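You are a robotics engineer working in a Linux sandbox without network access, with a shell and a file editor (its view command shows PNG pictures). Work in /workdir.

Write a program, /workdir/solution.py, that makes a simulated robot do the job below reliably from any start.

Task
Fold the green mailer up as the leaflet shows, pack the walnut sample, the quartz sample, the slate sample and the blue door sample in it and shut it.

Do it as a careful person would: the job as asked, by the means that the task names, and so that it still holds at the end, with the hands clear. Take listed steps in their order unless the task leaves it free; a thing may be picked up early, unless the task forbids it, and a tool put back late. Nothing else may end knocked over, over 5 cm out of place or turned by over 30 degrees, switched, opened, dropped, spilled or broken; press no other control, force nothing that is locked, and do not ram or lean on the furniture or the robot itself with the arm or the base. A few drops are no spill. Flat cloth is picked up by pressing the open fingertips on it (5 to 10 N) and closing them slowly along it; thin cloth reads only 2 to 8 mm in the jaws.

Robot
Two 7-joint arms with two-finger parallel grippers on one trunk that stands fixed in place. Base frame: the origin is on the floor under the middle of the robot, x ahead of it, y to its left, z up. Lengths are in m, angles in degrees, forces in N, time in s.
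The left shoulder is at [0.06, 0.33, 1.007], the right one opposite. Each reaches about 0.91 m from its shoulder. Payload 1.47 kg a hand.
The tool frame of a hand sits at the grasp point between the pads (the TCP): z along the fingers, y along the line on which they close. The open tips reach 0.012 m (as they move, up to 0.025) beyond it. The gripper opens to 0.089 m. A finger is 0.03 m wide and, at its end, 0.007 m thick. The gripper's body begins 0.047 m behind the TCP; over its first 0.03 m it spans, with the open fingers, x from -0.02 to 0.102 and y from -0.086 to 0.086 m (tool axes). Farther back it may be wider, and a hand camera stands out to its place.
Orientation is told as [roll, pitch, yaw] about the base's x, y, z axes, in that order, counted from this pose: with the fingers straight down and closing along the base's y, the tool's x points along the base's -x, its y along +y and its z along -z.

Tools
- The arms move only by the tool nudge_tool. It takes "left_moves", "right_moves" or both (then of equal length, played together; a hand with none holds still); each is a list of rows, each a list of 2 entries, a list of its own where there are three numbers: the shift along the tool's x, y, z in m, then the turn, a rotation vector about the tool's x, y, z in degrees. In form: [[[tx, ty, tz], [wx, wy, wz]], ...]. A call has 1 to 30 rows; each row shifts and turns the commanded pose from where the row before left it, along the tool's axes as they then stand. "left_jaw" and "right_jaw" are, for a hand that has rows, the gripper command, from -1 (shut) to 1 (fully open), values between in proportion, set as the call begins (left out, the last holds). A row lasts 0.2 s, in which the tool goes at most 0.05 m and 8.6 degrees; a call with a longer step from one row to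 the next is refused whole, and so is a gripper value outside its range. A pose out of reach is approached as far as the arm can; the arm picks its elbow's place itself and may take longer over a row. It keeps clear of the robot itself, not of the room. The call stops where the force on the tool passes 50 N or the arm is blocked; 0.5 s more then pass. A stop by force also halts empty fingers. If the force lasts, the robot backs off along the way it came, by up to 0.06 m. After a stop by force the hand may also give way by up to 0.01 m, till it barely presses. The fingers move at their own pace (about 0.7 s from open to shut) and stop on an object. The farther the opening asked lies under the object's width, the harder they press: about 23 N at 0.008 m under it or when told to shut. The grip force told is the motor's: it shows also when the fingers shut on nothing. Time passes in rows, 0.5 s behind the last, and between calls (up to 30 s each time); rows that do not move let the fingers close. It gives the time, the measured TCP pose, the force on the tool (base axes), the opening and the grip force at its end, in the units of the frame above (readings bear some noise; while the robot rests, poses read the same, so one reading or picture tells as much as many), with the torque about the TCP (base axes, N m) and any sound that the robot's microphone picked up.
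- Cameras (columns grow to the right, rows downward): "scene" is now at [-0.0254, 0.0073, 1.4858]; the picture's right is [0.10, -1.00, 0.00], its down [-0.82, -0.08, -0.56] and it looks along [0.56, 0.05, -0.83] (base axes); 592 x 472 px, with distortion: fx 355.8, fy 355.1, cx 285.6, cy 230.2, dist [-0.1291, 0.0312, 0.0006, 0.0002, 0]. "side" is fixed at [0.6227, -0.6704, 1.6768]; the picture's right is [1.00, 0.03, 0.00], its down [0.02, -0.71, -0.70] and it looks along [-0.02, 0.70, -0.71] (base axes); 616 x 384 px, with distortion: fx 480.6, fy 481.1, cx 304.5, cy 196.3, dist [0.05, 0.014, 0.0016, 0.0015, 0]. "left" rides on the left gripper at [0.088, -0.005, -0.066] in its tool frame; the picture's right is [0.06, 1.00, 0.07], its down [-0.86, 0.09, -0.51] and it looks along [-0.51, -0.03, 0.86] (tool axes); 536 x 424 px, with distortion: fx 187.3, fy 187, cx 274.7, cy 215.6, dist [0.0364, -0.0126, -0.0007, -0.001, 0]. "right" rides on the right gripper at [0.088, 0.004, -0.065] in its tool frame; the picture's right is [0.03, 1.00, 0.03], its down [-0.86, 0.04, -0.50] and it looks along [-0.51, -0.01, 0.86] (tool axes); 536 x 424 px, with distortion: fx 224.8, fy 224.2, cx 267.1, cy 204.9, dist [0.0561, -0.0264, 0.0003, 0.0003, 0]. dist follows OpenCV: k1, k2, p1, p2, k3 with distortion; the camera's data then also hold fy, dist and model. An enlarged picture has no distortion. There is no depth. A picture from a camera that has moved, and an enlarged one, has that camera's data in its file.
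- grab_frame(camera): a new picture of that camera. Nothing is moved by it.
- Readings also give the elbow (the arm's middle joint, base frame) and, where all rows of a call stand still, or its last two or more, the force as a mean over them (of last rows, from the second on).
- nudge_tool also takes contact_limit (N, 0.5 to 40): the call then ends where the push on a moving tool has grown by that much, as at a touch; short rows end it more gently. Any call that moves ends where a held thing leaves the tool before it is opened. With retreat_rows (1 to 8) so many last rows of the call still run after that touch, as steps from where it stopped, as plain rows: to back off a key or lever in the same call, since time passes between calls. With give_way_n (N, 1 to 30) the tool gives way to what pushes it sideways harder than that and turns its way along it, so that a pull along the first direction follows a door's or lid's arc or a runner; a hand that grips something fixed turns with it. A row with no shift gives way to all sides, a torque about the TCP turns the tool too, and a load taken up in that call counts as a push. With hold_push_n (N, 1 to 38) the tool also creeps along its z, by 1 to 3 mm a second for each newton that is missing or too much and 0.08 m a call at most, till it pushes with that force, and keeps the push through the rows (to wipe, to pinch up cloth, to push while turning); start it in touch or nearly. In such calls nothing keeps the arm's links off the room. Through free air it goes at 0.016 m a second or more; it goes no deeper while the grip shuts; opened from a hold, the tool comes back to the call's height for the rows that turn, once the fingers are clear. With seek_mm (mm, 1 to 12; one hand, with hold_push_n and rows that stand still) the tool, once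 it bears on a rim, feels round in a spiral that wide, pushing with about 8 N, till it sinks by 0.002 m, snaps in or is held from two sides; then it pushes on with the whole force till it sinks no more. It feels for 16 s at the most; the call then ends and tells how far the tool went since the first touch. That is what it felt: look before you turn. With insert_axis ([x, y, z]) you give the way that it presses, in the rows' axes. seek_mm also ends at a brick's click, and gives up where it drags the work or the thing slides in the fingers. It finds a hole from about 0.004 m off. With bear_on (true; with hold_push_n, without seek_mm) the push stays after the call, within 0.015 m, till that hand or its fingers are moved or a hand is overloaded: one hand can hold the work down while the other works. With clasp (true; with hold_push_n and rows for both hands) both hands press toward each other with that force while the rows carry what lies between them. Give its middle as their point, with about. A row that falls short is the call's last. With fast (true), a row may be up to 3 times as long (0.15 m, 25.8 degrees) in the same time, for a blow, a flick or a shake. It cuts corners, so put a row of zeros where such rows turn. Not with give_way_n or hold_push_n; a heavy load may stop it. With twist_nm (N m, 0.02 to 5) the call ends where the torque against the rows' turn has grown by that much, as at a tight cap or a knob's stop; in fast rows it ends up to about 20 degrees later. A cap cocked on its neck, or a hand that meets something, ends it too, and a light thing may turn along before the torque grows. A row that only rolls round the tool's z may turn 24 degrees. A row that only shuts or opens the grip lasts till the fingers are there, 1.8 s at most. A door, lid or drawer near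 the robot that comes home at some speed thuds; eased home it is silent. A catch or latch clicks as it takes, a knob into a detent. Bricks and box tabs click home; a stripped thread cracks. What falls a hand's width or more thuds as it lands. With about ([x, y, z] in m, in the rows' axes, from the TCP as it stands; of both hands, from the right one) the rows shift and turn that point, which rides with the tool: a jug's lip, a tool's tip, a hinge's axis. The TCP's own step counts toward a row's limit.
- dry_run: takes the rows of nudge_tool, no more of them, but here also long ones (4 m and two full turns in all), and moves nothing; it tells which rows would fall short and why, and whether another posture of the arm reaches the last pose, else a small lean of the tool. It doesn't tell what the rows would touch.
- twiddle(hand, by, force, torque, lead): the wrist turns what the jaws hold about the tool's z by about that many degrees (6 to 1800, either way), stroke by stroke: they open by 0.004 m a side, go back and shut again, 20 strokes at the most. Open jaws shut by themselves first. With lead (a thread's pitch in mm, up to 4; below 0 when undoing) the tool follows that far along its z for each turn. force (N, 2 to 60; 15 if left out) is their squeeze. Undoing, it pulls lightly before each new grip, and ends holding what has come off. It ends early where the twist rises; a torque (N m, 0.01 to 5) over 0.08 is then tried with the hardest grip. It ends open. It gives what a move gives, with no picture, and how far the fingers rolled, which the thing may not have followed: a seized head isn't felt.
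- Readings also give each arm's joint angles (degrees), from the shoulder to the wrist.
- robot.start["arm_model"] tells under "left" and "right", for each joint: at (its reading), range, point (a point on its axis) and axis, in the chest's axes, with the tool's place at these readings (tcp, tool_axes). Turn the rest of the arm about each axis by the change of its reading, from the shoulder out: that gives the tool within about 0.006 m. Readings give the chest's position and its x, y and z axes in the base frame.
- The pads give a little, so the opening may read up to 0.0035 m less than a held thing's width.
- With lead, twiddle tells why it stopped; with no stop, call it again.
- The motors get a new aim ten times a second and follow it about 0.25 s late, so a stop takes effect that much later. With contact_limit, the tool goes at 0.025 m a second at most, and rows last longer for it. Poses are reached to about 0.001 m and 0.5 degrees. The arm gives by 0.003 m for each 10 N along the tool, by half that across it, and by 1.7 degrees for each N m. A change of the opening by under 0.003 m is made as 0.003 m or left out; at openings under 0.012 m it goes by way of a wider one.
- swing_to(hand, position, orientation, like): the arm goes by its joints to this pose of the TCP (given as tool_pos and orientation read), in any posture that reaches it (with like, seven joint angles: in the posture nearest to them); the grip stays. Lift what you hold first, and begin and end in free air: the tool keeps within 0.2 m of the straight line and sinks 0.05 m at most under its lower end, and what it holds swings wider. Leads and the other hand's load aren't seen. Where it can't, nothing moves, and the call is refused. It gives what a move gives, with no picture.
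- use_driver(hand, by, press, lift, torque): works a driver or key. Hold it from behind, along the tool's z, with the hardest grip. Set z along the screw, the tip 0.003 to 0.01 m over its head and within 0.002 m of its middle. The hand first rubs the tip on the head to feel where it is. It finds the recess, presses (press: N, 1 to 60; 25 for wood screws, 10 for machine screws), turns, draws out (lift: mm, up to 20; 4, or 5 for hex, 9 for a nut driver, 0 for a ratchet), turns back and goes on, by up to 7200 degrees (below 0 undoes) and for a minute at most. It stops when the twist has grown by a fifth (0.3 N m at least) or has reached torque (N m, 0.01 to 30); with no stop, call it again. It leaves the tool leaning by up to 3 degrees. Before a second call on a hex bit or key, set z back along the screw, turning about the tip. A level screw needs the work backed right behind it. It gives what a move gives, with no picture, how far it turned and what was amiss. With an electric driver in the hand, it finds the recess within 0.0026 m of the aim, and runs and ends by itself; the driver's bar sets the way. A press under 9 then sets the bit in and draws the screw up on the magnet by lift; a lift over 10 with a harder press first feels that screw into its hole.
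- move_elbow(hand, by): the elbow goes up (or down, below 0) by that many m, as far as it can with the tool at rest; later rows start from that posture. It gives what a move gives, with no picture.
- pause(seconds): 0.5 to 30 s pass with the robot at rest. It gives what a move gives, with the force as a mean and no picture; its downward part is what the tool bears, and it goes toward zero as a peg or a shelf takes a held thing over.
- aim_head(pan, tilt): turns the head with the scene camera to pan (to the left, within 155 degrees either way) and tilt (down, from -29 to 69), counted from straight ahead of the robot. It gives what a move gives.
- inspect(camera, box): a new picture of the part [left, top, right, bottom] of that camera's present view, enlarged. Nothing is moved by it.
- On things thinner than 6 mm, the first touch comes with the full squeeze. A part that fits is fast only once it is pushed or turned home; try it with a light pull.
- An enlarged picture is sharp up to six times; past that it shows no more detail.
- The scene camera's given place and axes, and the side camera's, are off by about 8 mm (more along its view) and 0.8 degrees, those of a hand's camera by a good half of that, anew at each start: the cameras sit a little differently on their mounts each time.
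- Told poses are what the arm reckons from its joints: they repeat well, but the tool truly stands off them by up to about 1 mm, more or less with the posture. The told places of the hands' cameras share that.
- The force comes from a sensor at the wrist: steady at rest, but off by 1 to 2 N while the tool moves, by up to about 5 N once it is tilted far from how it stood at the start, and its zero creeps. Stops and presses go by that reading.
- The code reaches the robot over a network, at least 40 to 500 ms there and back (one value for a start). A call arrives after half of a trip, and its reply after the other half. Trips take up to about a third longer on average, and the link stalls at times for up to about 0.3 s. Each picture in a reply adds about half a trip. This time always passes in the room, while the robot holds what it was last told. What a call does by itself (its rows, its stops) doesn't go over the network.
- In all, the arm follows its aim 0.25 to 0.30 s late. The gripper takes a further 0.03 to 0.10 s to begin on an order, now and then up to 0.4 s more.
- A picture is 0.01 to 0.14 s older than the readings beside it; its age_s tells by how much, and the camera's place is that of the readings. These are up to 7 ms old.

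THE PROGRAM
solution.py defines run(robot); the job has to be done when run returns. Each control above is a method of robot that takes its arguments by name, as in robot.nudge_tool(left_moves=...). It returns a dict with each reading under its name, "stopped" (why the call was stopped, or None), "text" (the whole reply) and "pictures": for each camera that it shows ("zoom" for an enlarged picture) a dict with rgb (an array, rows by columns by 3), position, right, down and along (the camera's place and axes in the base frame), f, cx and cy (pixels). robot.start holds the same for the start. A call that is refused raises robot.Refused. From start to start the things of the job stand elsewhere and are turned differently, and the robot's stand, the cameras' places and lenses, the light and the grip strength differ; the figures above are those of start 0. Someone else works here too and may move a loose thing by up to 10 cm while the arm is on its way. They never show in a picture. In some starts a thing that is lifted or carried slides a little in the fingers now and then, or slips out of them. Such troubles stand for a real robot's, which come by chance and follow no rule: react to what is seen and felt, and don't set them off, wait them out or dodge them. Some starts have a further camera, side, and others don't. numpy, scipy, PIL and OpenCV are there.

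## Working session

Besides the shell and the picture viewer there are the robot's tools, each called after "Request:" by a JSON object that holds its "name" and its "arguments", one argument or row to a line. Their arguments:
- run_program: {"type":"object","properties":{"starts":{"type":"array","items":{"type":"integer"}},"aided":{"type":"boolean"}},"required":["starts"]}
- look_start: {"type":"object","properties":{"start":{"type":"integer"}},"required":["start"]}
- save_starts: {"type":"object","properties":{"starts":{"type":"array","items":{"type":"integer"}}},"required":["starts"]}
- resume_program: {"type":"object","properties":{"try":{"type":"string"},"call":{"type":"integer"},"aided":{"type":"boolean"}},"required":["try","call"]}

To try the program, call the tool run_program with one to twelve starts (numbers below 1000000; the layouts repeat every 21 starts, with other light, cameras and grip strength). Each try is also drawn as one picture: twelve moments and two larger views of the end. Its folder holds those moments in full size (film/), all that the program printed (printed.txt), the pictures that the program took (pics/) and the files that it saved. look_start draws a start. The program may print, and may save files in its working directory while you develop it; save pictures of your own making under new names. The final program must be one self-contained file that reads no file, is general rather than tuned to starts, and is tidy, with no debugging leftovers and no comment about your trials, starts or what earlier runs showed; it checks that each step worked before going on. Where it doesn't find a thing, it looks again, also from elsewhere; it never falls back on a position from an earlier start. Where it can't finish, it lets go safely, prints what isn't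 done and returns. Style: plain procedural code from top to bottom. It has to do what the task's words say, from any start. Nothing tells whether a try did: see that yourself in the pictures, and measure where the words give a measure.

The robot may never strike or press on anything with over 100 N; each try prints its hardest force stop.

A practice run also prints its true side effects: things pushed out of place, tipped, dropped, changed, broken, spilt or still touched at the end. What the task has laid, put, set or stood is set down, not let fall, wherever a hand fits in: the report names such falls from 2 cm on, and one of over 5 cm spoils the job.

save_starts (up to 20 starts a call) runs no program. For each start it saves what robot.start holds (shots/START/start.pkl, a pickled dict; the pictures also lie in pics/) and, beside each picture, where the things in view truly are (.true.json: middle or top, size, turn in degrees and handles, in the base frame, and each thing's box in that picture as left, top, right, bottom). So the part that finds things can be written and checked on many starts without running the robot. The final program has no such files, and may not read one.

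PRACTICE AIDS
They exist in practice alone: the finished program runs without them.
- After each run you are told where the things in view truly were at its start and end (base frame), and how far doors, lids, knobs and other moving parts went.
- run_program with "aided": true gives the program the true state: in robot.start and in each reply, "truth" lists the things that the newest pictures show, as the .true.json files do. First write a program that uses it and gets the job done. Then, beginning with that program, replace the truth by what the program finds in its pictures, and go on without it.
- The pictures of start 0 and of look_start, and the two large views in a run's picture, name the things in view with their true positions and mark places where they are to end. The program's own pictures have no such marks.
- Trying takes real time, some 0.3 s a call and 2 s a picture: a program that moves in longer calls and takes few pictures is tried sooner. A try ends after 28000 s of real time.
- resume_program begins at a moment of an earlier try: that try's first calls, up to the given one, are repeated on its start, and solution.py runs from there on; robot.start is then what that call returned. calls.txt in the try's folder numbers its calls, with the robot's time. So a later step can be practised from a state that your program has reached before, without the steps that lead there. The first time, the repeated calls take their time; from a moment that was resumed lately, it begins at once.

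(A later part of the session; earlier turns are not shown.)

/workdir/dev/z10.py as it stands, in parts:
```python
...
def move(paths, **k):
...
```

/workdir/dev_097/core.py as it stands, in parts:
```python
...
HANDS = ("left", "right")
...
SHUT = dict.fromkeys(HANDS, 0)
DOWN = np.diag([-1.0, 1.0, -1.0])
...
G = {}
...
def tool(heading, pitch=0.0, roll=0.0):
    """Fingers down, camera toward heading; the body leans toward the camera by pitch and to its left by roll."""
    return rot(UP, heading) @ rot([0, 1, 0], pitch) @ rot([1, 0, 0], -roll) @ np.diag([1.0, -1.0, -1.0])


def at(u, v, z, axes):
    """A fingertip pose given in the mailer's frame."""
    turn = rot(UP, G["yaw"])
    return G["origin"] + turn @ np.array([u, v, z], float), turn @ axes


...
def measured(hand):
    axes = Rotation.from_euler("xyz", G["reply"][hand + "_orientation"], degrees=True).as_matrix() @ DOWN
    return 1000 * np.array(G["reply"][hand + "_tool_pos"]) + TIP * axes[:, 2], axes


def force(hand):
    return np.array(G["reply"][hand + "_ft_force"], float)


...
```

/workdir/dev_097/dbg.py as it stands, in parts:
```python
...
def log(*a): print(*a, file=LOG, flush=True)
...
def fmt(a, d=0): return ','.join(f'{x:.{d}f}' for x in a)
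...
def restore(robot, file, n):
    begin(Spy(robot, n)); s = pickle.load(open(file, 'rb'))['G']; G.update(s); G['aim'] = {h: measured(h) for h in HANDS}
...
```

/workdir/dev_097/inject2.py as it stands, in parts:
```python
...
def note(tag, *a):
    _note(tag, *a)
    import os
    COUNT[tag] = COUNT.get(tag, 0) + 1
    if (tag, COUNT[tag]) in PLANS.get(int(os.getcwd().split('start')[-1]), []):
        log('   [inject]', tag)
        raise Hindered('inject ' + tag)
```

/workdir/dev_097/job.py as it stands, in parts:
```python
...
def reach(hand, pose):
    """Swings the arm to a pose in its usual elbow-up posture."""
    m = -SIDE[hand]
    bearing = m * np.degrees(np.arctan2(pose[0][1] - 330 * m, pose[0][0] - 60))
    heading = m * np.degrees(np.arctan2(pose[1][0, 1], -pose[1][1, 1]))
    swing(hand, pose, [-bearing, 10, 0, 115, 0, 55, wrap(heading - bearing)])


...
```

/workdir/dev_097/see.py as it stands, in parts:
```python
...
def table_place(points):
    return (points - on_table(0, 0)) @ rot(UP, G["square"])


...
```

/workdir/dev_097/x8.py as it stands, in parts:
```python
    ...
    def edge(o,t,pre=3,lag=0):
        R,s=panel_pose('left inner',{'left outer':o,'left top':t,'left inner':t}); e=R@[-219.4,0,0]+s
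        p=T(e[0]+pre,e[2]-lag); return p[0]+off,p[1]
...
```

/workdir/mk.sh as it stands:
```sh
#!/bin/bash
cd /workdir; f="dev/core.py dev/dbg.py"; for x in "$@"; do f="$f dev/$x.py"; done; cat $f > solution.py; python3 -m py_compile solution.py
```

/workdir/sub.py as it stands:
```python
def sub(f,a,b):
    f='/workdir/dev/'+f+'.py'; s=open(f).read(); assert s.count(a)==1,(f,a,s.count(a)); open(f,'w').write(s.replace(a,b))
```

Request:
{"name": "resume_program", "arguments": {
  "try": "097_start615",
  "call": 93,
  "aided": true
}}

```text
start 615: the program ran to its end; ended at 293 s after 63 calls; force stops 0; side effects: none; picture: runs/100_start615/film.png
truly, at the start (base frame, m): green mailer middle [0.619, 0.135, 0.735], turned 63.0 degrees; walnut sample middle [0.56, -0.146, 0.741], turned -46.0 degrees; green mailer inside top [0.616, 0.136, 0.736], turned 63.0 degrees; quartz sample middle [0.676, 0.412, 0.741], turned -103.0 degrees; slate sample middle [0.717, -0.145, 0.741], turned 170.0 degrees; blue door sample middle [0.531, 0.485, 0.741], turned 95.0 degrees; green mailer left inner wall middle [0.532, -0.036, 0.735], turned to -0.0 degrees (shut 90.0, open 0.0); green mailer left wall top middle [0.547, -0.008, 0.735], turned to -0.0 degrees (shut 90.0, open 0.0); green mailer left back ear middle [0.495, 0.066, 0.735], turned to 0.0 degrees (shut 90.0, open 0.0); green mailer left outer wall middle [0.561, 0.021, 0.735], turned to -0.0 degrees (shut 90.0, open 0.0); green mailer left lid wing middle [0.428, 0.111, 0.735], turned to 0.0 degrees (shut 90.0, open 0.0); green mailer left front ear middle [0.636, -0.006, 0.735], turned to -0.0 degrees (shut 90.0, open 0.0); green mailer tuck flap middle [0.41, 0.241, 0.735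], turned to -0.0 degrees (shut 90.0, open 0.0); green mailer lid middle [0.477, 0.207, 0.735], turned to -0.0 degrees (shut 90.0, open 0.0); green mailer right lid wing middle [0.526, 0.303, 0.735], turned to 0.0 degrees (shut 90.0, open 0.0); green mailer back wall middle [0.547, 0.171, 0.735], turned to -0.0 degrees (shut 90.0, open 0.0)
truly, at the end (base frame, m): green mailer middle [0.471, 0.026, 0.735], turned -88.0 degrees; walnut sample middle [0.687, -0.281, 0.741], turned -45.0 degrees; green mailer inside top [0.475, 0.026, 0.736], turned -88.0 degrees; quartz sample middle [0.676, 0.412, 0.741], turned -103.0 degrees; slate sample middle [0.69, -0.402, 0.741], turned 168.0 degrees; blue door sample middle [0.531, 0.485, 0.741], turned 95.0 degrees; green mailer left inner wall middle [0.464, 0.217, 0.735], turned to 0.0 degrees (shut 90.0, open 0.0)
truly, parts that move: green mailer left inner wall turns from 90 (shut) to 0 (open) degrees: -0 at the start, -0 to -0 on the way, 0 at the end; green mailer left wall top turns from 90 (shut) to 0 (open) degrees: -0 at the start, -0 to -0 on the way, 0 at the end; green mailer left back ear turns from 90 (shut) to 0 (open) degrees: 0 at the start, 0 to 0 on the way, 0 at the end; green mailer left outer wall turns from 90 (shut) to 0 (open) degrees: -0 at the start, -0 to -0 on the way, 0 at the end; green mailer left lid wing turns from 90 (shut) to 0 (open) degrees: 0 at the start, 0 to 0.1 on the way, 0.1 at the end; green mailer left front ear turns from 90 (shut) to 0 (open) degrees: -0 at the start, -0 to -0 on the way, 0 at the end; green mailer tuck flap turns from 90 (shut) to 0 (open) degrees: -0 at the start, -0 to -0 on the way, 0 at the end; green mailer lid turns from 90 (shut) to 0 (open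) degrees: -0 at the start, -0 to -0 on the way, -0 at the end
```

```bash
cd /workdir && cut -c1-200 runs/100_start615/log.txt | head -60
```

```text
#94 locate 0.96 574,-3,733 41.5 |-0.9,0.3,0.3,0.5
#94 stroke 5 615,7,733 371.5 144,51 1.2
slide 94 ((94, 221), (-150, -72)) from 131,20,0 41 to 195,2,0 11 corners ['84,223,0', '85,-158,0']
#97 cage l 93.7,220.7,7.9 e -0.3,-0.3,-0.1 F -0.3,-0.2,-0.2 r -150.3,-72.1,7.8 e -0.3,-0.1,-0.2 F 0.3,0.1,0.0 |-1.3,-0.0,0.3,0.2
#98 cage l 93.9,220.8,-0.2 e -0.1,-0.2,2.3 F -1.2,1.5,4.7 r -149.8,-72.5,0.3 e 0.2,-0.5,2.8 F -2.5,1.4,6.2 |-1.3,-0.0,0.3,0.2
#99 piece l 108.4,208.5,-0.1 e -0.7,-0.1,2.4 F -2.8,3.0,6.3 r -150.3,-71.2,0.4 e 1.3,-1.5,2.9 F -0.9,-2.0,5.3 |-0.7,-3.2,0.3,-0.6
       517.0,225.4,733.1 508.5,-155.4,733.6 [0.0, 0.01, -0.03]
#100 piece l 123.3,196.0,-0.2 e -0.5,0.4,2.3 F -2.8,3.3,6.3 r -151.2,-69.5,0.4 e 1.4,-2.4,2.9 F 0.5,-2.4,4.5 |1.5,-9.2,0.3,-3.3
       536.4,225.9,733.0 506.6,-154.8,733.6 [-0.01, 0.0, -0.01]
#101 piece l 138.0,182.4,-0.2 e -0.0,0.3,2.3 F -2.2,3.1,6.0 r -152.1,-66.7,0.4 e 1.0,-2.6,2.9 F -0.9,-3.3,5.1 |3.5,-14.8,0.3,-6.3
       556.5,225.5,733.0 504.1,-153.3,733.6 [-0.01, 0.02, 0.01]
#102 piece l 151.9,168.0,-0.1 e -0.1,0.1,2.4 F -2.0,3.3,6.3 r -152.5,-63.2,0.5 e 0.5,-2.3,3.0 F -1.7,-2.9,6.1 |6.0,-20.9,0.3,-9.9
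       576.4,223.9,733.1 501.5,-151.0,733.7 [-0.02, 0.0, -0.02]
#103 piece l 165.3,153.2,-0.2 e -0.1,-0.0,2.3 F -1.9,4.0,6.2 r -152.2,-60.1,0.4 e 0.2,-2.6,2.9 F -2.1,-3.2,5.8 |7.9,-27.0,0.3,-13.2
       596.2,221.7,733.0 499.7,-148.4,733.6 [0.02, -0.03, -0.02]
#104 piece l 178.4,138.1,0.0 e 0.1,0.1,2.5 F -1.7,3.1,5.5 r -151.2,-56.7,0.3 e -0.0,-2.8,2.8 F -2.5,-3.4,6.2 |11.0,-32.7,0.3,-16.3
       616.1,219.1,733.2 498.2,-145.2,733.5 [0.01, -0.03, -0.01]
#105 piece l 190.7,122.5,-0.2 e -0.1,0.1,2.3 F -2.0,3.3,5.8 r -149.8,-52.5,0.4 e -0.5,-2.5,2.9 F -3.8,-3.1,7.1 |13.5,-37.8,0.3,-19.6
       635.6,215.5,733.0 496.5,-141.2,733.6 [0.02, 0.02, -0.01]
#106 piece l 202.0,106.8,0.0 e -0.6,0.6,2.5 F -2.1,3.8,6.4 r -147.6,-48.5,0.5 e -0.7,-2.3,3.0 F -3.8,-2.8,7.2 |16.4,-43.3,0.3,-22.9
       654.5,211.3,733.2 495.4,-136.7,733.7 [0.04, 0.01, -0.01]
#107 piece l 213.6,90.1,0.0 e -0.4,0.4,2.5 F -1.4,3.4,5.4 r -144.5,-44.7,0.4 e -0.7,-2.6,2.9 F -3.9,-2.6,7.0 |19.6,-49.0,0.3,-26.1
       674.3,206.4,733.2 495.2,-131.8,733.6 [0.03, -0.01, -0.02]
#107 cage l 213.6,90.1,0.0 e -0.4,0.4,2.5 F -1.4,3.4,5.4 r -144.5,-44.7,0.4 e -0.7,-2.6,2.9 F -3.9,-2.6,7.0 |19.6,-49.0,0.3,-26.1
#111 locate 0.99 620,-25,733 14.5 |-0.3,-0.6,0.3,0.5
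#111 stroke 7 510,29,733 -88.5 27,44 0.0
slide 111 ((-94, 221), (150, -72)) from 191,4,0 15 to 91,27,0 -88 corners ['58,164,0', '362,-67,0']
#114 cage l -94.5,221.1,8.3 e -0.5,0.1,0.3 F -0.3,0.2,-0.1 r 149.5,-72.2,10.2 e -0.5,-0.2,0.4 F 0.4,0.2,0.0 |-0.4,-0.7,0.3,0.3
#115 cage l -94.4,221.0,0.1 e -0.4,-0.0,2.6 F -2.5,1.7,5.6 r 150.8,-72.0,2.1 e 0.8,-0.0,2.8 F -0.8,0.2,3.1 |-0.3,-0.7,0.3,0.2
#116 piece l -85.9,227.2,-0.1 e -0.9,-1.4,2.4 F -2.4,-1.6,4.5 r 140.1,-78.6,1.9 e 1.2,1.4,2.8 F 1.5,2.0,3.6 |-5.2,0.9,0.3,-3.5
       479.9,173.1,733.1 775.5,-66.2,735.1 [-0.01, -0.02, 0.02]
#117 piece l -75.5,234.9,-0.1 e 0.2,-0.4,2.4 F -3.3,-1.4,5.0 r 129.1,-86.4,1.8 e 1.9,1.1,2.9 F 2.3,1.5,3.8 |-10.8,2.2,0.3,-7.2
       488.1,183.2,733.1 766.8,-76.5,735.0 [0.07, 0.0, 0.02]
#118 piece l -66.5,240.8,0.0 e -0.5,-0.4,2.5 F -3.4,-1.4,5.4 r 116.8,-93.1,1.3 e 1.9,1.3,2.7 F 2.3,1.2,3.7 |-16.9,3.7,0.3,-10.8
       495.3,191.2,733.2 756.6,-86.1,734.5 [0.02, -0.02, 0.02]
#119 piece l -56.9,245.5,-0.1 e -0.7,-0.6,2.4 F -3.5,-0.2,5.6 r 102.9,-99.7,1.5 e 0.8,1.0,3.0 F 2.4,1.7,4.2 |-24.0,6.2,0.3,-14.8
       503.5,198.1,733.1 744.8,-96.0,734.7 [0.04, -0.03, 0.03]
#120 piece l -45.9,249.9,0.0 e 0.1,-0.3,2.5 F -4.0,-0.3,6.1 r 89.8,-105.9,0.9 e 1.0,0.5,2.6 F 2.0,1.2,4.7 |-29.2,8.6,0.3,-18.8
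       512.9,205.1,733.2 733.6,-105.2,734.1 [0.01, -0.02, 0.02]
#121 piece l -36.9,253.6,-0.1 e -1.0,0.2,2.4 F -4.3,-0.4,6.4 r 76.5,-111.1,1.0 e 1.5,0.3,3.0 F 2.5,1.7,4.6 |-35.5,10.8,0.3,-22.1
       520.8,210.9,733.1 722.0,-113.7,734.2 [0.0, -0.02, -0.01]
#122 piece l -26.6,255.7,-0.2 e -1.0,0.0,2.3 F -4.5,-0.6,6.8 r 62.5,-115.4,0.6 e 1.8,0.3,2.9 F 3.1,1.1,4.9 |-42.4,13.7,0.3,-25.3
       530.2,215.5,733.0 709.6,-121.3,733.8 [0.01, -0.02, 0.0]
#123 piece l -15.3,257.0,-0.2 e -0.0,0.0,2.3 F -4.4,-0.1,5.9 r 47.3,-119.3,0.5 e 1.3,0.1,2.9 F 2.3,0.9,4.6 |-47.9,16.7,0.3,-29.3
       540.8,219.6,733.0 695.9,-128.9,733.7 [0.04, -0.02, 0.01]
#124 piece l -5.6,257.9,-0.2 e -0.5,0.6,2.3 F -4.4,0.2,6.5 r 32.5,-122.0,0.5 e 1.4,0.2,3.0 F 3.4,1.1,5.0 |-53.3,20.2,0.3,-33.0
       550.0,222.9,733.0 682.2,-135.2,733.7 [0.02, 0.0, -0.01]
#125 piece l 4.8,257.2,-0.1 e -0.2,0.3,2.4 F -4.6,1.1,6.7 r 17.4,-125.0,0.3 e 1.6,-0.7,2.8 F 3.1,0.7,4.7 |-58.8,23.5,0.3,-36.9
       560.2,224.8,733.1 668.4,-141.9,733.5 [0.03, -0.01, -0.01]
#126 piece l 14.1,256.0,-0.2 e -0.8,0.6,2.3 F -4.5,0.7,6.9 r 1.7,-126.2,0.6 e 1.3,-0.6,3.1 F 2.7,0.4,5.4 |-64.1,27.1,0.3,-40.6
       569.5,226.1,733.0 653.4,-147.1,733.8 [0.01, -0.04, -0.01]
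#127 piece l 24.5,253.9,-0.2 e -0.1,0.9,2.3 F -4.4,1.7,6.5 r -13.5,-127.0,0.5 e 1.8,-0.9,3.0 F 3.4,-0.2,5.3 |-68.7,31.0,0.3,-44.3
       580.1,226.6,733.0 638.9,-151.6,733.7 [-0.01, -0.01, 0.0]
#128 piece l 33.6,251.0,0.2 e -0.3,1.2,2.7 F -4.6,1.5,6.9 r -28.9,-126.8,0.7 e 2.2,-0.9,3.2 F 3.0,0.5,5.1 |-73.4,34.8,0.3,-48.0
       589.7,226.1,733.4 624.0,-155.2,733.9 [0.02, 0.01, -0.04]
#129 piece l 42.3,247.1,-0.3 e -0.6,1.3,2.2 F -4.7,1.8,7.2 r -45.6,-125.8,0.5 e 1.3,-1.1,3.0 F 3.3,-0.3,5.6 |-79.2,38.5,0.3,-51.6
       599.1,224.5,732.9 607.5,-158.5,733.7 [0.02, -0.01, -0.01]
#130 piece l 52.6,242.0,0.0 e 1.1,1.1,2.5 F -3.1,2.9,6.3 r -61.0,-124.1,0.4 e 1.8,-1.3,2.9 F 3.2,-0.5,5.8 |-82.8,42.3,0.3,-55.8
       610.3,222.2,733.2 592.2,-160.8,733.6 [0.06, 0.03, -0.03]
#131 piece l 60.0,236.3,-0.2 e 0.3,1.0,2.3 F -3.6,2.6,6.7 r -76.8,-121.8,0.4 e 1.8,-1.7,2.9 F 3.3,-0.5,5.4 |-87.9,45.5,0.3,-59.5
```

```bash
cd /workdir && grep -c stopped runs/100_start615/log.txt; ./mk.sh model see prep fold main z10; echo 'SPLIT = False' >> solution.py; grep -l "as much as was asked" runs/0[5-8]*/log.txt | wc -l; for d in runs/08[3-9]* runs/090* runs/097*; do python3 - $d <<'EOF'
import sys
L=[l.split() for l in open(sys.argv[1]+'/calls.txt') if l[0].isdigit()]
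k=[l[3] if len(l)>3 else '' for l in L]; t=[float(l[1]) for l in L]
o=[]
for i in range(len(k)-8):
    if k[i:i+2]==['swing_to']*2 and k[i+2:i+6]==['nudge_tool']*4 and k[i+6:i+8]==['swing_to']*2: o.append(round(t[i+4]-t[i+3],1))
    if k[i:i+2]==['swing_to']*2 and k[i+2:i+7]==['nudge_tool']*5 and k[i+7:i+9]==['swing_to']*2: o.append(round(t[i+5]-t[i+3],1))
print(sys.argv[1][5:],o,end='; ')
EOF
done
```

```text
0
2
083_start510 [8.0, 4.5, 2.3, 1.6, 1.9, 8.1, 5.5, 14.3]; 083_start511 [4.2]; 083_start512 [5.3, 1.8, 1.9, 14.0, 1.8, 3.5, 13.8]; 083_start513 [3.6, 5.1, 16.4]; 083_start514 [7.9, 4.8]; 083_start515 [5.5, 4.2]; 083_start516 [10.3]; 083_start517 [10.0, 2.1, 5.2, 5.9, 5.1, 16.4]; 083_start518 [2.1, 4.1, 1.7, 2.4, 2.4, 1.8, 2.1, 7.9, 7.7, 12.0]; 083_start519 [8.1, 3.8]; 083_start520 [13.5]; 084_start521 [6.0, 1.9, 2.1, 2.1, 2.3, 2.0, 3.0, 3.1, 6.6, 11.5]; 084_start522 [1.9, 2.4, 1.8, 18.9, 1.8]; 084_start523 [7.6, 7.5]; 084_start524 [11.4, 10.2, 12.0, 6.0]; 084_start525 [1.4, 2.6, 1.9, 4.3]; 084_start526 [10.6, 3.4, 4.6, 2.5, 11.1]; 084_start527 [16.3]; 084_start528 [9.8]; 084_start529 [11.9, 4.4]; 084_start530 [9.7, 8.8, 1.9]; 085_start528 []; 086_start528 []; 087_start527 [16.3]; 087_start528 [9.9]; 087_start533 [5.5, 1.9, 14.3, 3.1, 6.2, 12.3]; 087_start538 [9.8, 1.7, 2.5, 8.6, 16.3, 2.7]; 087_start540 [6.9, 4.7]; 087_start541 [13.2]; 087_start543 [2.9, 2.5, 18.8, 1.4, 1.6]; 087_start546 [2.3, 2.7, 4.6]; 087_start547 [12.6, 4.8, 17.4]; 087_start548 [15.9]; 087_start549 [9.8]; 087_start559 [9.8, 4.4, 3.2, 1.2, 3.5, 3.4, 6.6, 15.8, 3.3]; 088_start528 []; 089_start527 [16.3]; 090_start600 [9.9]; 090_start601 [10.0, 3.5, 2.0, 3.9, 3.4, 4.4, 5.1, 8.2, 8.3]; 090_start602 [2.0, 4.5, 8.4, 17.9]; 090_start603 [8.0, 4.6]; 090_start604 [13.0]; 090_start605 [1.8, 3.5, 7.7,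 16.5, 1.6]; 090_start606 [1.9, 6.4, 9.9, 17.4]; 090_start607 [7.7, 7.4]; 090_start608 [11.5, 3.7, 3.5, 8.5, 17.5]; 090_start609 [3.7, 4.9]; 090_start610 [10.6, 5.6, 16.5]; 097_start611 [5.9, 11.4]; 097_start612 [10.0]; 097_start613 [10.4, 5.1]; 097_start614 [9.8, 9.0]; 097_start615 [7.7, 4.7, 1.8, 1.7, 1.4, 1.2, 1.1, 2.4, 1.6, 1.4, 1.2, 7.5]; 097_start616 [4.3]; 097_start617 [5.4, 1.5, 1.8, 14.3, 3.8, 5.9, 12.3]; 097_start618 [3.6, 19.0, 1.8]; 097_start619 [7.2, 6.1]; 097_start620 [2.7, 6.0]; 097_start621 [10.4]; 097_start622 [10.0, 11.4, 16.5]; 
```

Request:
{"name": "resume_program", "arguments": {
  "try": "097_start615",
  "call": 93,
  "aided": true
}}

```text
start 615: the program ran to its end; ended at 293 s after 42 calls; force stops 0; side effects: none; picture: runs/101_start615/film.png
truly, at the start (base frame, m): green mailer middle [0.619, 0.135, 0.735], turned 63.0 degrees; walnut sample middle [0.56, -0.146, 0.741], turned -46.0 degrees; green mailer inside top [0.616, 0.136, 0.736], turned 63.0 degrees; quartz sample middle [0.676, 0.412, 0.741], turned -103.0 degrees; slate sample middle [0.717, -0.145, 0.741], turned 170.0 degrees; blue door sample middle [0.531, 0.485, 0.741], turned 95.0 degrees; green mailer left inner wall middle [0.532, -0.036, 0.735], turned to -0.0 degrees (shut 90.0, open 0.0); green mailer left wall top middle [0.547, -0.008, 0.735], turned to -0.0 degrees (shut 90.0, open 0.0); green mailer left back ear middle [0.495, 0.066, 0.735], turned to 0.0 degrees (shut 90.0, open 0.0); green mailer left outer wall middle [0.561, 0.021, 0.735], turned to -0.0 degrees (shut 90.0, open 0.0); green mailer left lid wing middle [0.428, 0.111, 0.735], turned to 0.0 degrees (shut 90.0, open 0.0); green mailer left front ear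 middle [0.636, -0.006, 0.735], turned to -0.0 degrees (shut 90.0, open 0.0); green mailer tuck flap middle [0.41, 0.241, 0.735], turned to -0.0 degrees (shut 90.0, open 0.0); green mailer lid middle [0.477, 0.207, 0.735], turned to -0.0 degrees (shut 90.0, open 0.0); green mailer right lid wing middle [0.526, 0.303, 0.735], turned to 0.0 degrees (shut 90.0, open 0.0); green mailer back wall middle [0.547, 0.171, 0.735], turned to -0.0 degrees (shut 90.0, open 0.0)
truly, at the end (base frame, m): green mailer middle [0.472, 0.027, 0.735], turned -88.0 degrees; walnut sample middle [0.687, -0.281, 0.741], turned -45.0 degrees; green mailer inside top [0.476, 0.027, 0.736], turned -88.0 degrees; quartz sample middle [0.676, 0.412, 0.741], turned -103.0 degrees; slate sample middle [0.69, -0.402, 0.741], turned 168.0 degrees; blue door sample middle [0.531, 0.485, 0.741], turned 95.0 degrees; green mailer left inner wall middle [0.466, 0.218, 0.735], turned to -0.0 degrees (shut 90.0, open 0.0)
truly, parts that move: green mailer left inner wall turns from 90 (shut) to 0 (open) degrees: -0 at the start, -0 to -0 on the way, -0 at the end; green mailer left wall top turns from 90 (shut) to 0 (open) degrees: -0 at the start, -0 to -0 on the way, -0 at the end; green mailer left back ear turns from 90 (shut) to 0 (open) degrees: 0 at the start, 0 to 0 on the way, 0 at the end; green mailer left outer wall turns from 90 (shut) to 0 (open) degrees: -0 at the start, -0 to 0.1 on the way, 0.1 at the end; green mailer left lid wing turns from 90 (shut) to 0 (open) degrees: 0 at the start, 0 to 0.2 on the way, 0.2 at the end; green mailer left front ear turns from 90 (shut) to 0 (open) degrees: -0 at the start, -0 to 0.4 on the way, 0.4 at the end; green mailer tuck flap turns from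 90 (shut) to 0 (open) degrees: -0 at the start, -0 to -0 on the way, 0 at the end; green mailer lid turns from 90 (shut) to 0 (open) degrees: -0 at the start, -0 to 0.1 on the way, 0 at the end
```

```bash
cd /workdir && cut -c1-200 runs/101_start615/log.txt | head -60
```

```text
#94 locate 0.96 574,-3,733 41.5 |-0.9,0.3,0.3,0.5
#94 stroke 5 615,7,733 371.5 144,51 1.2
slide 94 ((94, 221), (-150, -72)) from 131,20,0 41 to 195,2,0 11 corners ['84,223,0', '85,-158,0']
#97 cage l 93.9,221.4,8.0 e -0.1,0.4,0.0 F -0.1,0.1,0.0 r -150.4,-71.7,9.1 e -0.4,0.3,1.1 F 0.3,0.0,0.2 |-1.3,-0.0,0.3,0.2
#98 cage l 94.0,221.1,-0.1 e 0.0,0.1,2.4 F -1.5,1.7,5.6 r -149.8,-71.9,0.3 e 0.2,0.1,2.8 F -1.4,0.7,4.5 |-1.3,-0.0,0.3,0.2
#99 stop l 105.9,210.2,-0.4 e 0.0,0.0,0.0 F 0.2,0.6,2.8 r -150.4,-71.0,0.3 e 0.0,0.0,0.0 F -1.3,0.9,3.6 |-1.0,-3.7,0.3,-0.8
   q left 9,21,4,130,-2,30,-37
   q right 30,23,-9,126,7,31,68
#103 locate 0.06 630,-32,733 11.1 |-48.2,36.1,0.3,29.9
#105 locate 0.96 577,-5,733 40.6 |-1.1,-0.3,0.3,0.4
#105 stroke 5 615,7,733 370.6 145,49 1.2
slide 105 ((94, 221), (-150, -72)) from 134,18,0 41 to 195,2,0 11 corners ['90,222,0', '85,-160,0']
#108 cage l 94.1,220.5,7.8 e 0.1,-0.5,-0.2 F -0.3,0.3,-0.1 r -149.7,-71.8,7.5 e 0.3,0.2,-0.5 F 0.4,0.2,0.0 |-1.4,-0.1,0.3,0.1
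#109 cage l 94.1,220.5,-0.2 e 0.1,-0.5,2.3 F -1.5,1.7,4.7 r -149.3,-72.1,0.3 e 0.7,-0.1,2.8 F -2.9,1.3,6.8 |-1.4,-0.1,0.3,0.1
#110 stop l 138.5,183.6,0.1 e 0.0,0.0,0.0 F -0.8,1.6,4.6 r -151.7,-65.2,0.6 e 0.0,0.0,0.0 F 0.1,0.1,0.1 |4.9,-15.2,0.3,-7.1
   q left 8,27,4,118,-3,35,-46
   q right 33,22,-11,127,8,30,76
#114 locate 0.07 626,-50,733 0.6 |-35.9,37.7,0.3,32.4
#116 locate 1.00 591,-13,733 33.3 |-1.0,0.4,0.3,-0.3
#116 stroke 5 615,7,733 373.3 141,55 1.2
slide 116 ((94, 221), (-150, -72)) from 152,13,0 33 to 195,2,0 13 corners ['134,220,0', '81,-157,0']
#119 cage l 94.3,220.8,8.0 e 0.3,-0.2,0.0 F -0.3,0.2,-0.2 r -150.7,-72.6,7.8 e -0.7,-0.6,-0.2 F 0.1,-0.1,-0.1 |-1.0,-0.0,0.3,0.2
#120 cage l 94.3,220.6,-0.1 e 0.3,-0.4,2.4 F -1.8,1.3,4.9 r -150.6,-72.5,0.3 e -0.6,-0.5,2.8 F -2.6,0.8,6.6 |-1.0,-0.0,0.3,0.2
#121 cage l 186.4,142.4,-0.2 e 0.4,0.3,2.3 F -1.9,3.3,5.9 r -144.1,-53.3,0.4 e -0.6,-3.5,2.9 F -3.2,-2.8,6.7 |18.1,-27.9,0.3,-15.8
#125 locate 0.99 621,-24,733 16.7 |-0.8,0.1,0.3,0.3
#125 stroke 7 510,29,733 -88.5 26,44 0.0
slide 125 ((-94, 221), (150, -72)) from 191,5,0 17 to 91,27,0 -88 corners ['51,159,0', '364,-59,0']
#128 cage l -93.6,220.7,8.2 e 0.4,-0.3,0.2 F -0.4,-0.2,0.1 r 150.5,-72.3,9.7 e 0.5,-0.3,-0.1 F 0.4,0.4,0.3 |-1.1,-0.5,0.3,0.2
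#129 cage l -94.0,220.5,0.0 e 0.0,-0.5,2.5 F -2.3,1.2,4.6 r 150.5,-72.0,2.1 e 0.5,-0.0,2.8 F -1.6,0.1,3.9 |-0.6,-0.5,0.3,-0.1
#131 cage l 109.4,126.5,0.0 e 0.4,0.1,2.5 F 0.6,2.7,5.1 r -237.6,-32.3,-2.9 e 0.2,-0.3,-0.4 F 0.0,0.7,-0.1 |-125.0,91.9,0.3,-104.8
#135 locate 0.89 473,28,733 -88.4 |1.1,-0.7,0.3,0.4
DONE 293.2
```

```bash
cd /workdir && cat > dev/z11.py <<'EOF'

def run(robot):
    try:
        restore(robot, '/workdir/runs/098_start615/0071_state.pkl', 93)
        z = G["origin"][2]; axes = tool(131)
        P = lambda x, h: (np.array([x, 330, z + h]), axes)
        reach("left", P(480, 75))
        move({"left": P(480, 8)}, step=18, jaws=SHUT, wait=1)
        for low, lim in ((-2.5, 18), (-2.5, 10), (-1.2, 18), (-1.2, 10), (-1.2, 5)):
            o = []
            for a, b in ((480, 620), (620, 480)):
                move({"left": [P(a, 5), P(a, low)]}, step=4, wait=1)
                for _ in range(8):
                    if not move({"left": [P(G["aim"]["left"][0][0], low), P(b, low)]}, step=15, wait=1, contact_limit=lim): break
                    o.append(round(measured("left")[0][0]))
                o.append(fmt(force("left"), 1))
            log(low, lim, o)
        move({"left": P(480, 75)})
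    except Exception:
        log(traceback.format_exc())
EOF
./mk.sh model see prep fold main z11
```

```text
(no output)
```

Request:
{"name": "resume_program", "arguments": {
  "try": "097_start615",
  "call": 93
}}

```text
start 615: the program ran to its end; ended at 312 s after 52 calls; force stops 0; side effects: none; picture: runs/102_start615/film.png
truly, at the start (base frame, m): green mailer middle [0.619, 0.135, 0.735], turned 63.0 degrees; walnut sample middle [0.56, -0.146, 0.741], turned -46.0 degrees; green mailer inside top [0.616, 0.136, 0.736], turned 63.0 degrees; quartz sample middle [0.676, 0.412, 0.741], turned -103.0 degrees; slate sample middle [0.717, -0.145, 0.741], turned 170.0 degrees; blue door sample middle [0.531, 0.485, 0.741], turned 95.0 degrees; green mailer left inner wall middle [0.532, -0.036, 0.735], turned to -0.0 degrees (shut 90.0, open 0.0); green mailer left wall top middle [0.547, -0.008, 0.735], turned to -0.0 degrees (shut 90.0, open 0.0); green mailer left back ear middle [0.495, 0.066, 0.735], turned to 0.0 degrees (shut 90.0, open 0.0); green mailer left outer wall middle [0.561, 0.021, 0.735], turned to -0.0 degrees (shut 90.0, open 0.0); green mailer left lid wing middle [0.428, 0.111, 0.735], turned to 0.0 degrees (shut 90.0, open 0.0); green mailer left front ear middle [0.636, -0.006, 0.735], turned to -0.0 degrees (shut 90.0, open 0.0); green mailer tuck flap middle [0.41, 0.241, 0.735], turned to -0.0 degrees (shut 90.0, open 0.0); green mailer lid middle [0.477, 0.207, 0.735], turned to -0.0 degrees (shut 90.0, open 0.0); green mailer right lid wing middle [0.526, 0.303, 0.735], turned to 0.0 degrees (shut 90.0, open 0.0); green mailer back wall middle [0.547, 0.171, 0.735], turned to -0.0 degrees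 (shut 90.0, open 0.0)
truly, at the end (base frame, m): green mailer middle [0.573, -0.003, 0.735], turned 42.0 degrees; walnut sample middle [0.687, -0.281, 0.741], turned -45.0 degrees; green mailer inside top [0.57, 0.0, 0.736], turned 42.0 degrees; quartz sample middle [0.676, 0.412, 0.741], turned -103.0 degrees; slate sample middle [0.69, -0.402, 0.741], turned 168.0 degrees; blue door sample middle [0.531, 0.485, 0.741], turned 95.0 degrees; green mailer right lid wing middle [0.547, 0.188, 0.735], turned to 0.0 degrees (shut 90.0, open 0.0); green mailer tuck flap middle [0.417, 0.172, 0.735], turned to 0.0 degrees (shut 90.0, open 0.0); green mailer lid middle [0.467, 0.116, 0.735], turned to 0.0 degrees (shut 90.0, open 0.0); green mailer right back ear middle [0.608, 0.134, 0.735], turned to 0.3 degrees (shut 90.0, open 0.0); green mailer back wall middle [0.519, 0.057, 0.735], turned to -0.0 degrees (shut 90.0, open 0.0); green mailer left lid wing middle [0.386, 0.044, 0.735], turned to 0.0 degrees (shut 90.0, open 0.0); green mailer right wall top middle [0.692, 0.103, 0.735], turned to 0.0 degrees (shut 90.0, open 0.0); green mailer right outer wall middle [0.668, 0.081, 0.735], turned to -0.0 degrees (shut 90.0, open 0.0); green mailer right inner wall middle [0.716, 0.124, 0.735], turned to 0.0 degrees (shut 90.0, open 0.0); green mailer left back ear middle [0.433, -0.022, 0.735], turned to 0.0 degrees (shut 90.0, open 0.0)
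truly, parts that move: green mailer left inner wall turns from 90 (shut) to 0 (open) degrees: -0 at the start, -0 to -0 on the way, -0 at the end; green mailer left wall top turns from 90 (shut) to 0 (open) degrees: -0 at the start, -0 to -0 on the way, -0 at the end; green mailer left back ear turns from 90 (shut) to 0 (open) degrees: 0 at the start, 0 to 0 on the way, 0 at the end; green mailer left outer wall turns from 90 (shut) to 0 (open) degrees: -0 at the start, -0 to -0 on the way, -0 at the end; green mailer left lid wing turns from 90 (shut) to 0 (open) degrees: 0 at the start, 0 to 0 on the way, 0 at the end; green mailer left front ear turns from 90 (shut) to 0 (open) degrees: -0 at the start, -0 to -0 on the way, -0 at the end; green mailer tuck flap turns from 90 (shut) to 0 (open) degrees: -0 at the start, -0 to -0 on the way, 0 at the end; green mailer lid turns from 90 (shut) to 0 (open) degrees: -0 at the start, -0 to -0 on the way, 0 at the end
```

```bash
cd /workdir && cut -c1-200 runs/102_start615/log.txt | head -60
```

```text
-2.5 18 [517, 523, 544, 549, 602, 605, '-3.1,-0.9,6.5', '3.2,0.1,5.2']
-2.5 10 [482, 482, 483, 483, 484, 484, 485, 484, '-1.1,-0.1,1.4', '1.7,-0.4,3.3']
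-1.2 18 ['-0.5,-0.3,-0.3', '-0.3,0.0,0.0']
-1.2 10 ['-0.6,-0.1,0.1', '-0.4,0.0,-0.2']
-1.2 5 [493, 494, 495, 495, 502, 502, 502, 507, '-1.9,0.1,4.0', 604, 602, 601, 600, 595, 594, 571, 563, '-1.4,-0.3,2.9']
```

```bash
cd /workdir && python3 - <<'EOF'
from sub import sub
sub('prep','''        low = -2.5 if table_place(at(*corner, 0, DOWN)[0])[0] > -5 else 1
        keys = [(0, 75), (0, 8)] + [(share, low) for share in np.linspace(0, 1, 3 + int(abs(turn) / 4))] + [(1, 10), (1, 75)]
''','''        low = -1.8 if table_place(at(*corner, 0, DOWN)[0])[0] > -5 else 1
        keys = [(0, 75), (0, 8)] + [(share, low) for share in np.linspace(0, 1, 3 + int(abs(turn) / 4))]
''')
sub('prep','''    for part, step, care in ((slice(1, 2), 18, {}), (slice(2, 3), 4, {}), (slice(3, -2), 15, {"contact_limit": 18})):
        if move({h: paths[h][part] for h in HANDS}, step=step, jaws=SHUT, wait=1, **care):
            break
        note("cage", *HANDS)
''','''    blocked = any(move({h: paths[h][key] for h in HANDS}, step=step, jaws=SHUT, wait=1) for key, step in ((1, 18), (2, 4)))
    # A fingertip that judders on the table ends the move early, so the stroke is taken up again from there.
    for _ in range(0 if blocked else 6):
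        note("cage", *HANDS)
        passed = min(range(2, len(keys) - 1), key=lambda key: sum(np.linalg.norm(paths[h][key][0] - G["aim"][h][0]) for h in HANDS))
        if not move({h: paths[h][passed + 1:] for h in HANDS}, step=15, wait=1, contact_limit=24):
            break
    note("cage", *HANDS)
''')
sub('prep','''    """Turns the blank square to the table, with its front wall over the edge."""
    for _ in range(12):''','''    """Turns the blank square to the table, with its front wall over the edge."""
    for _ in range(20):''')
EOF
./mk.sh model see prep fold main z9
```

```text
(no output)
```

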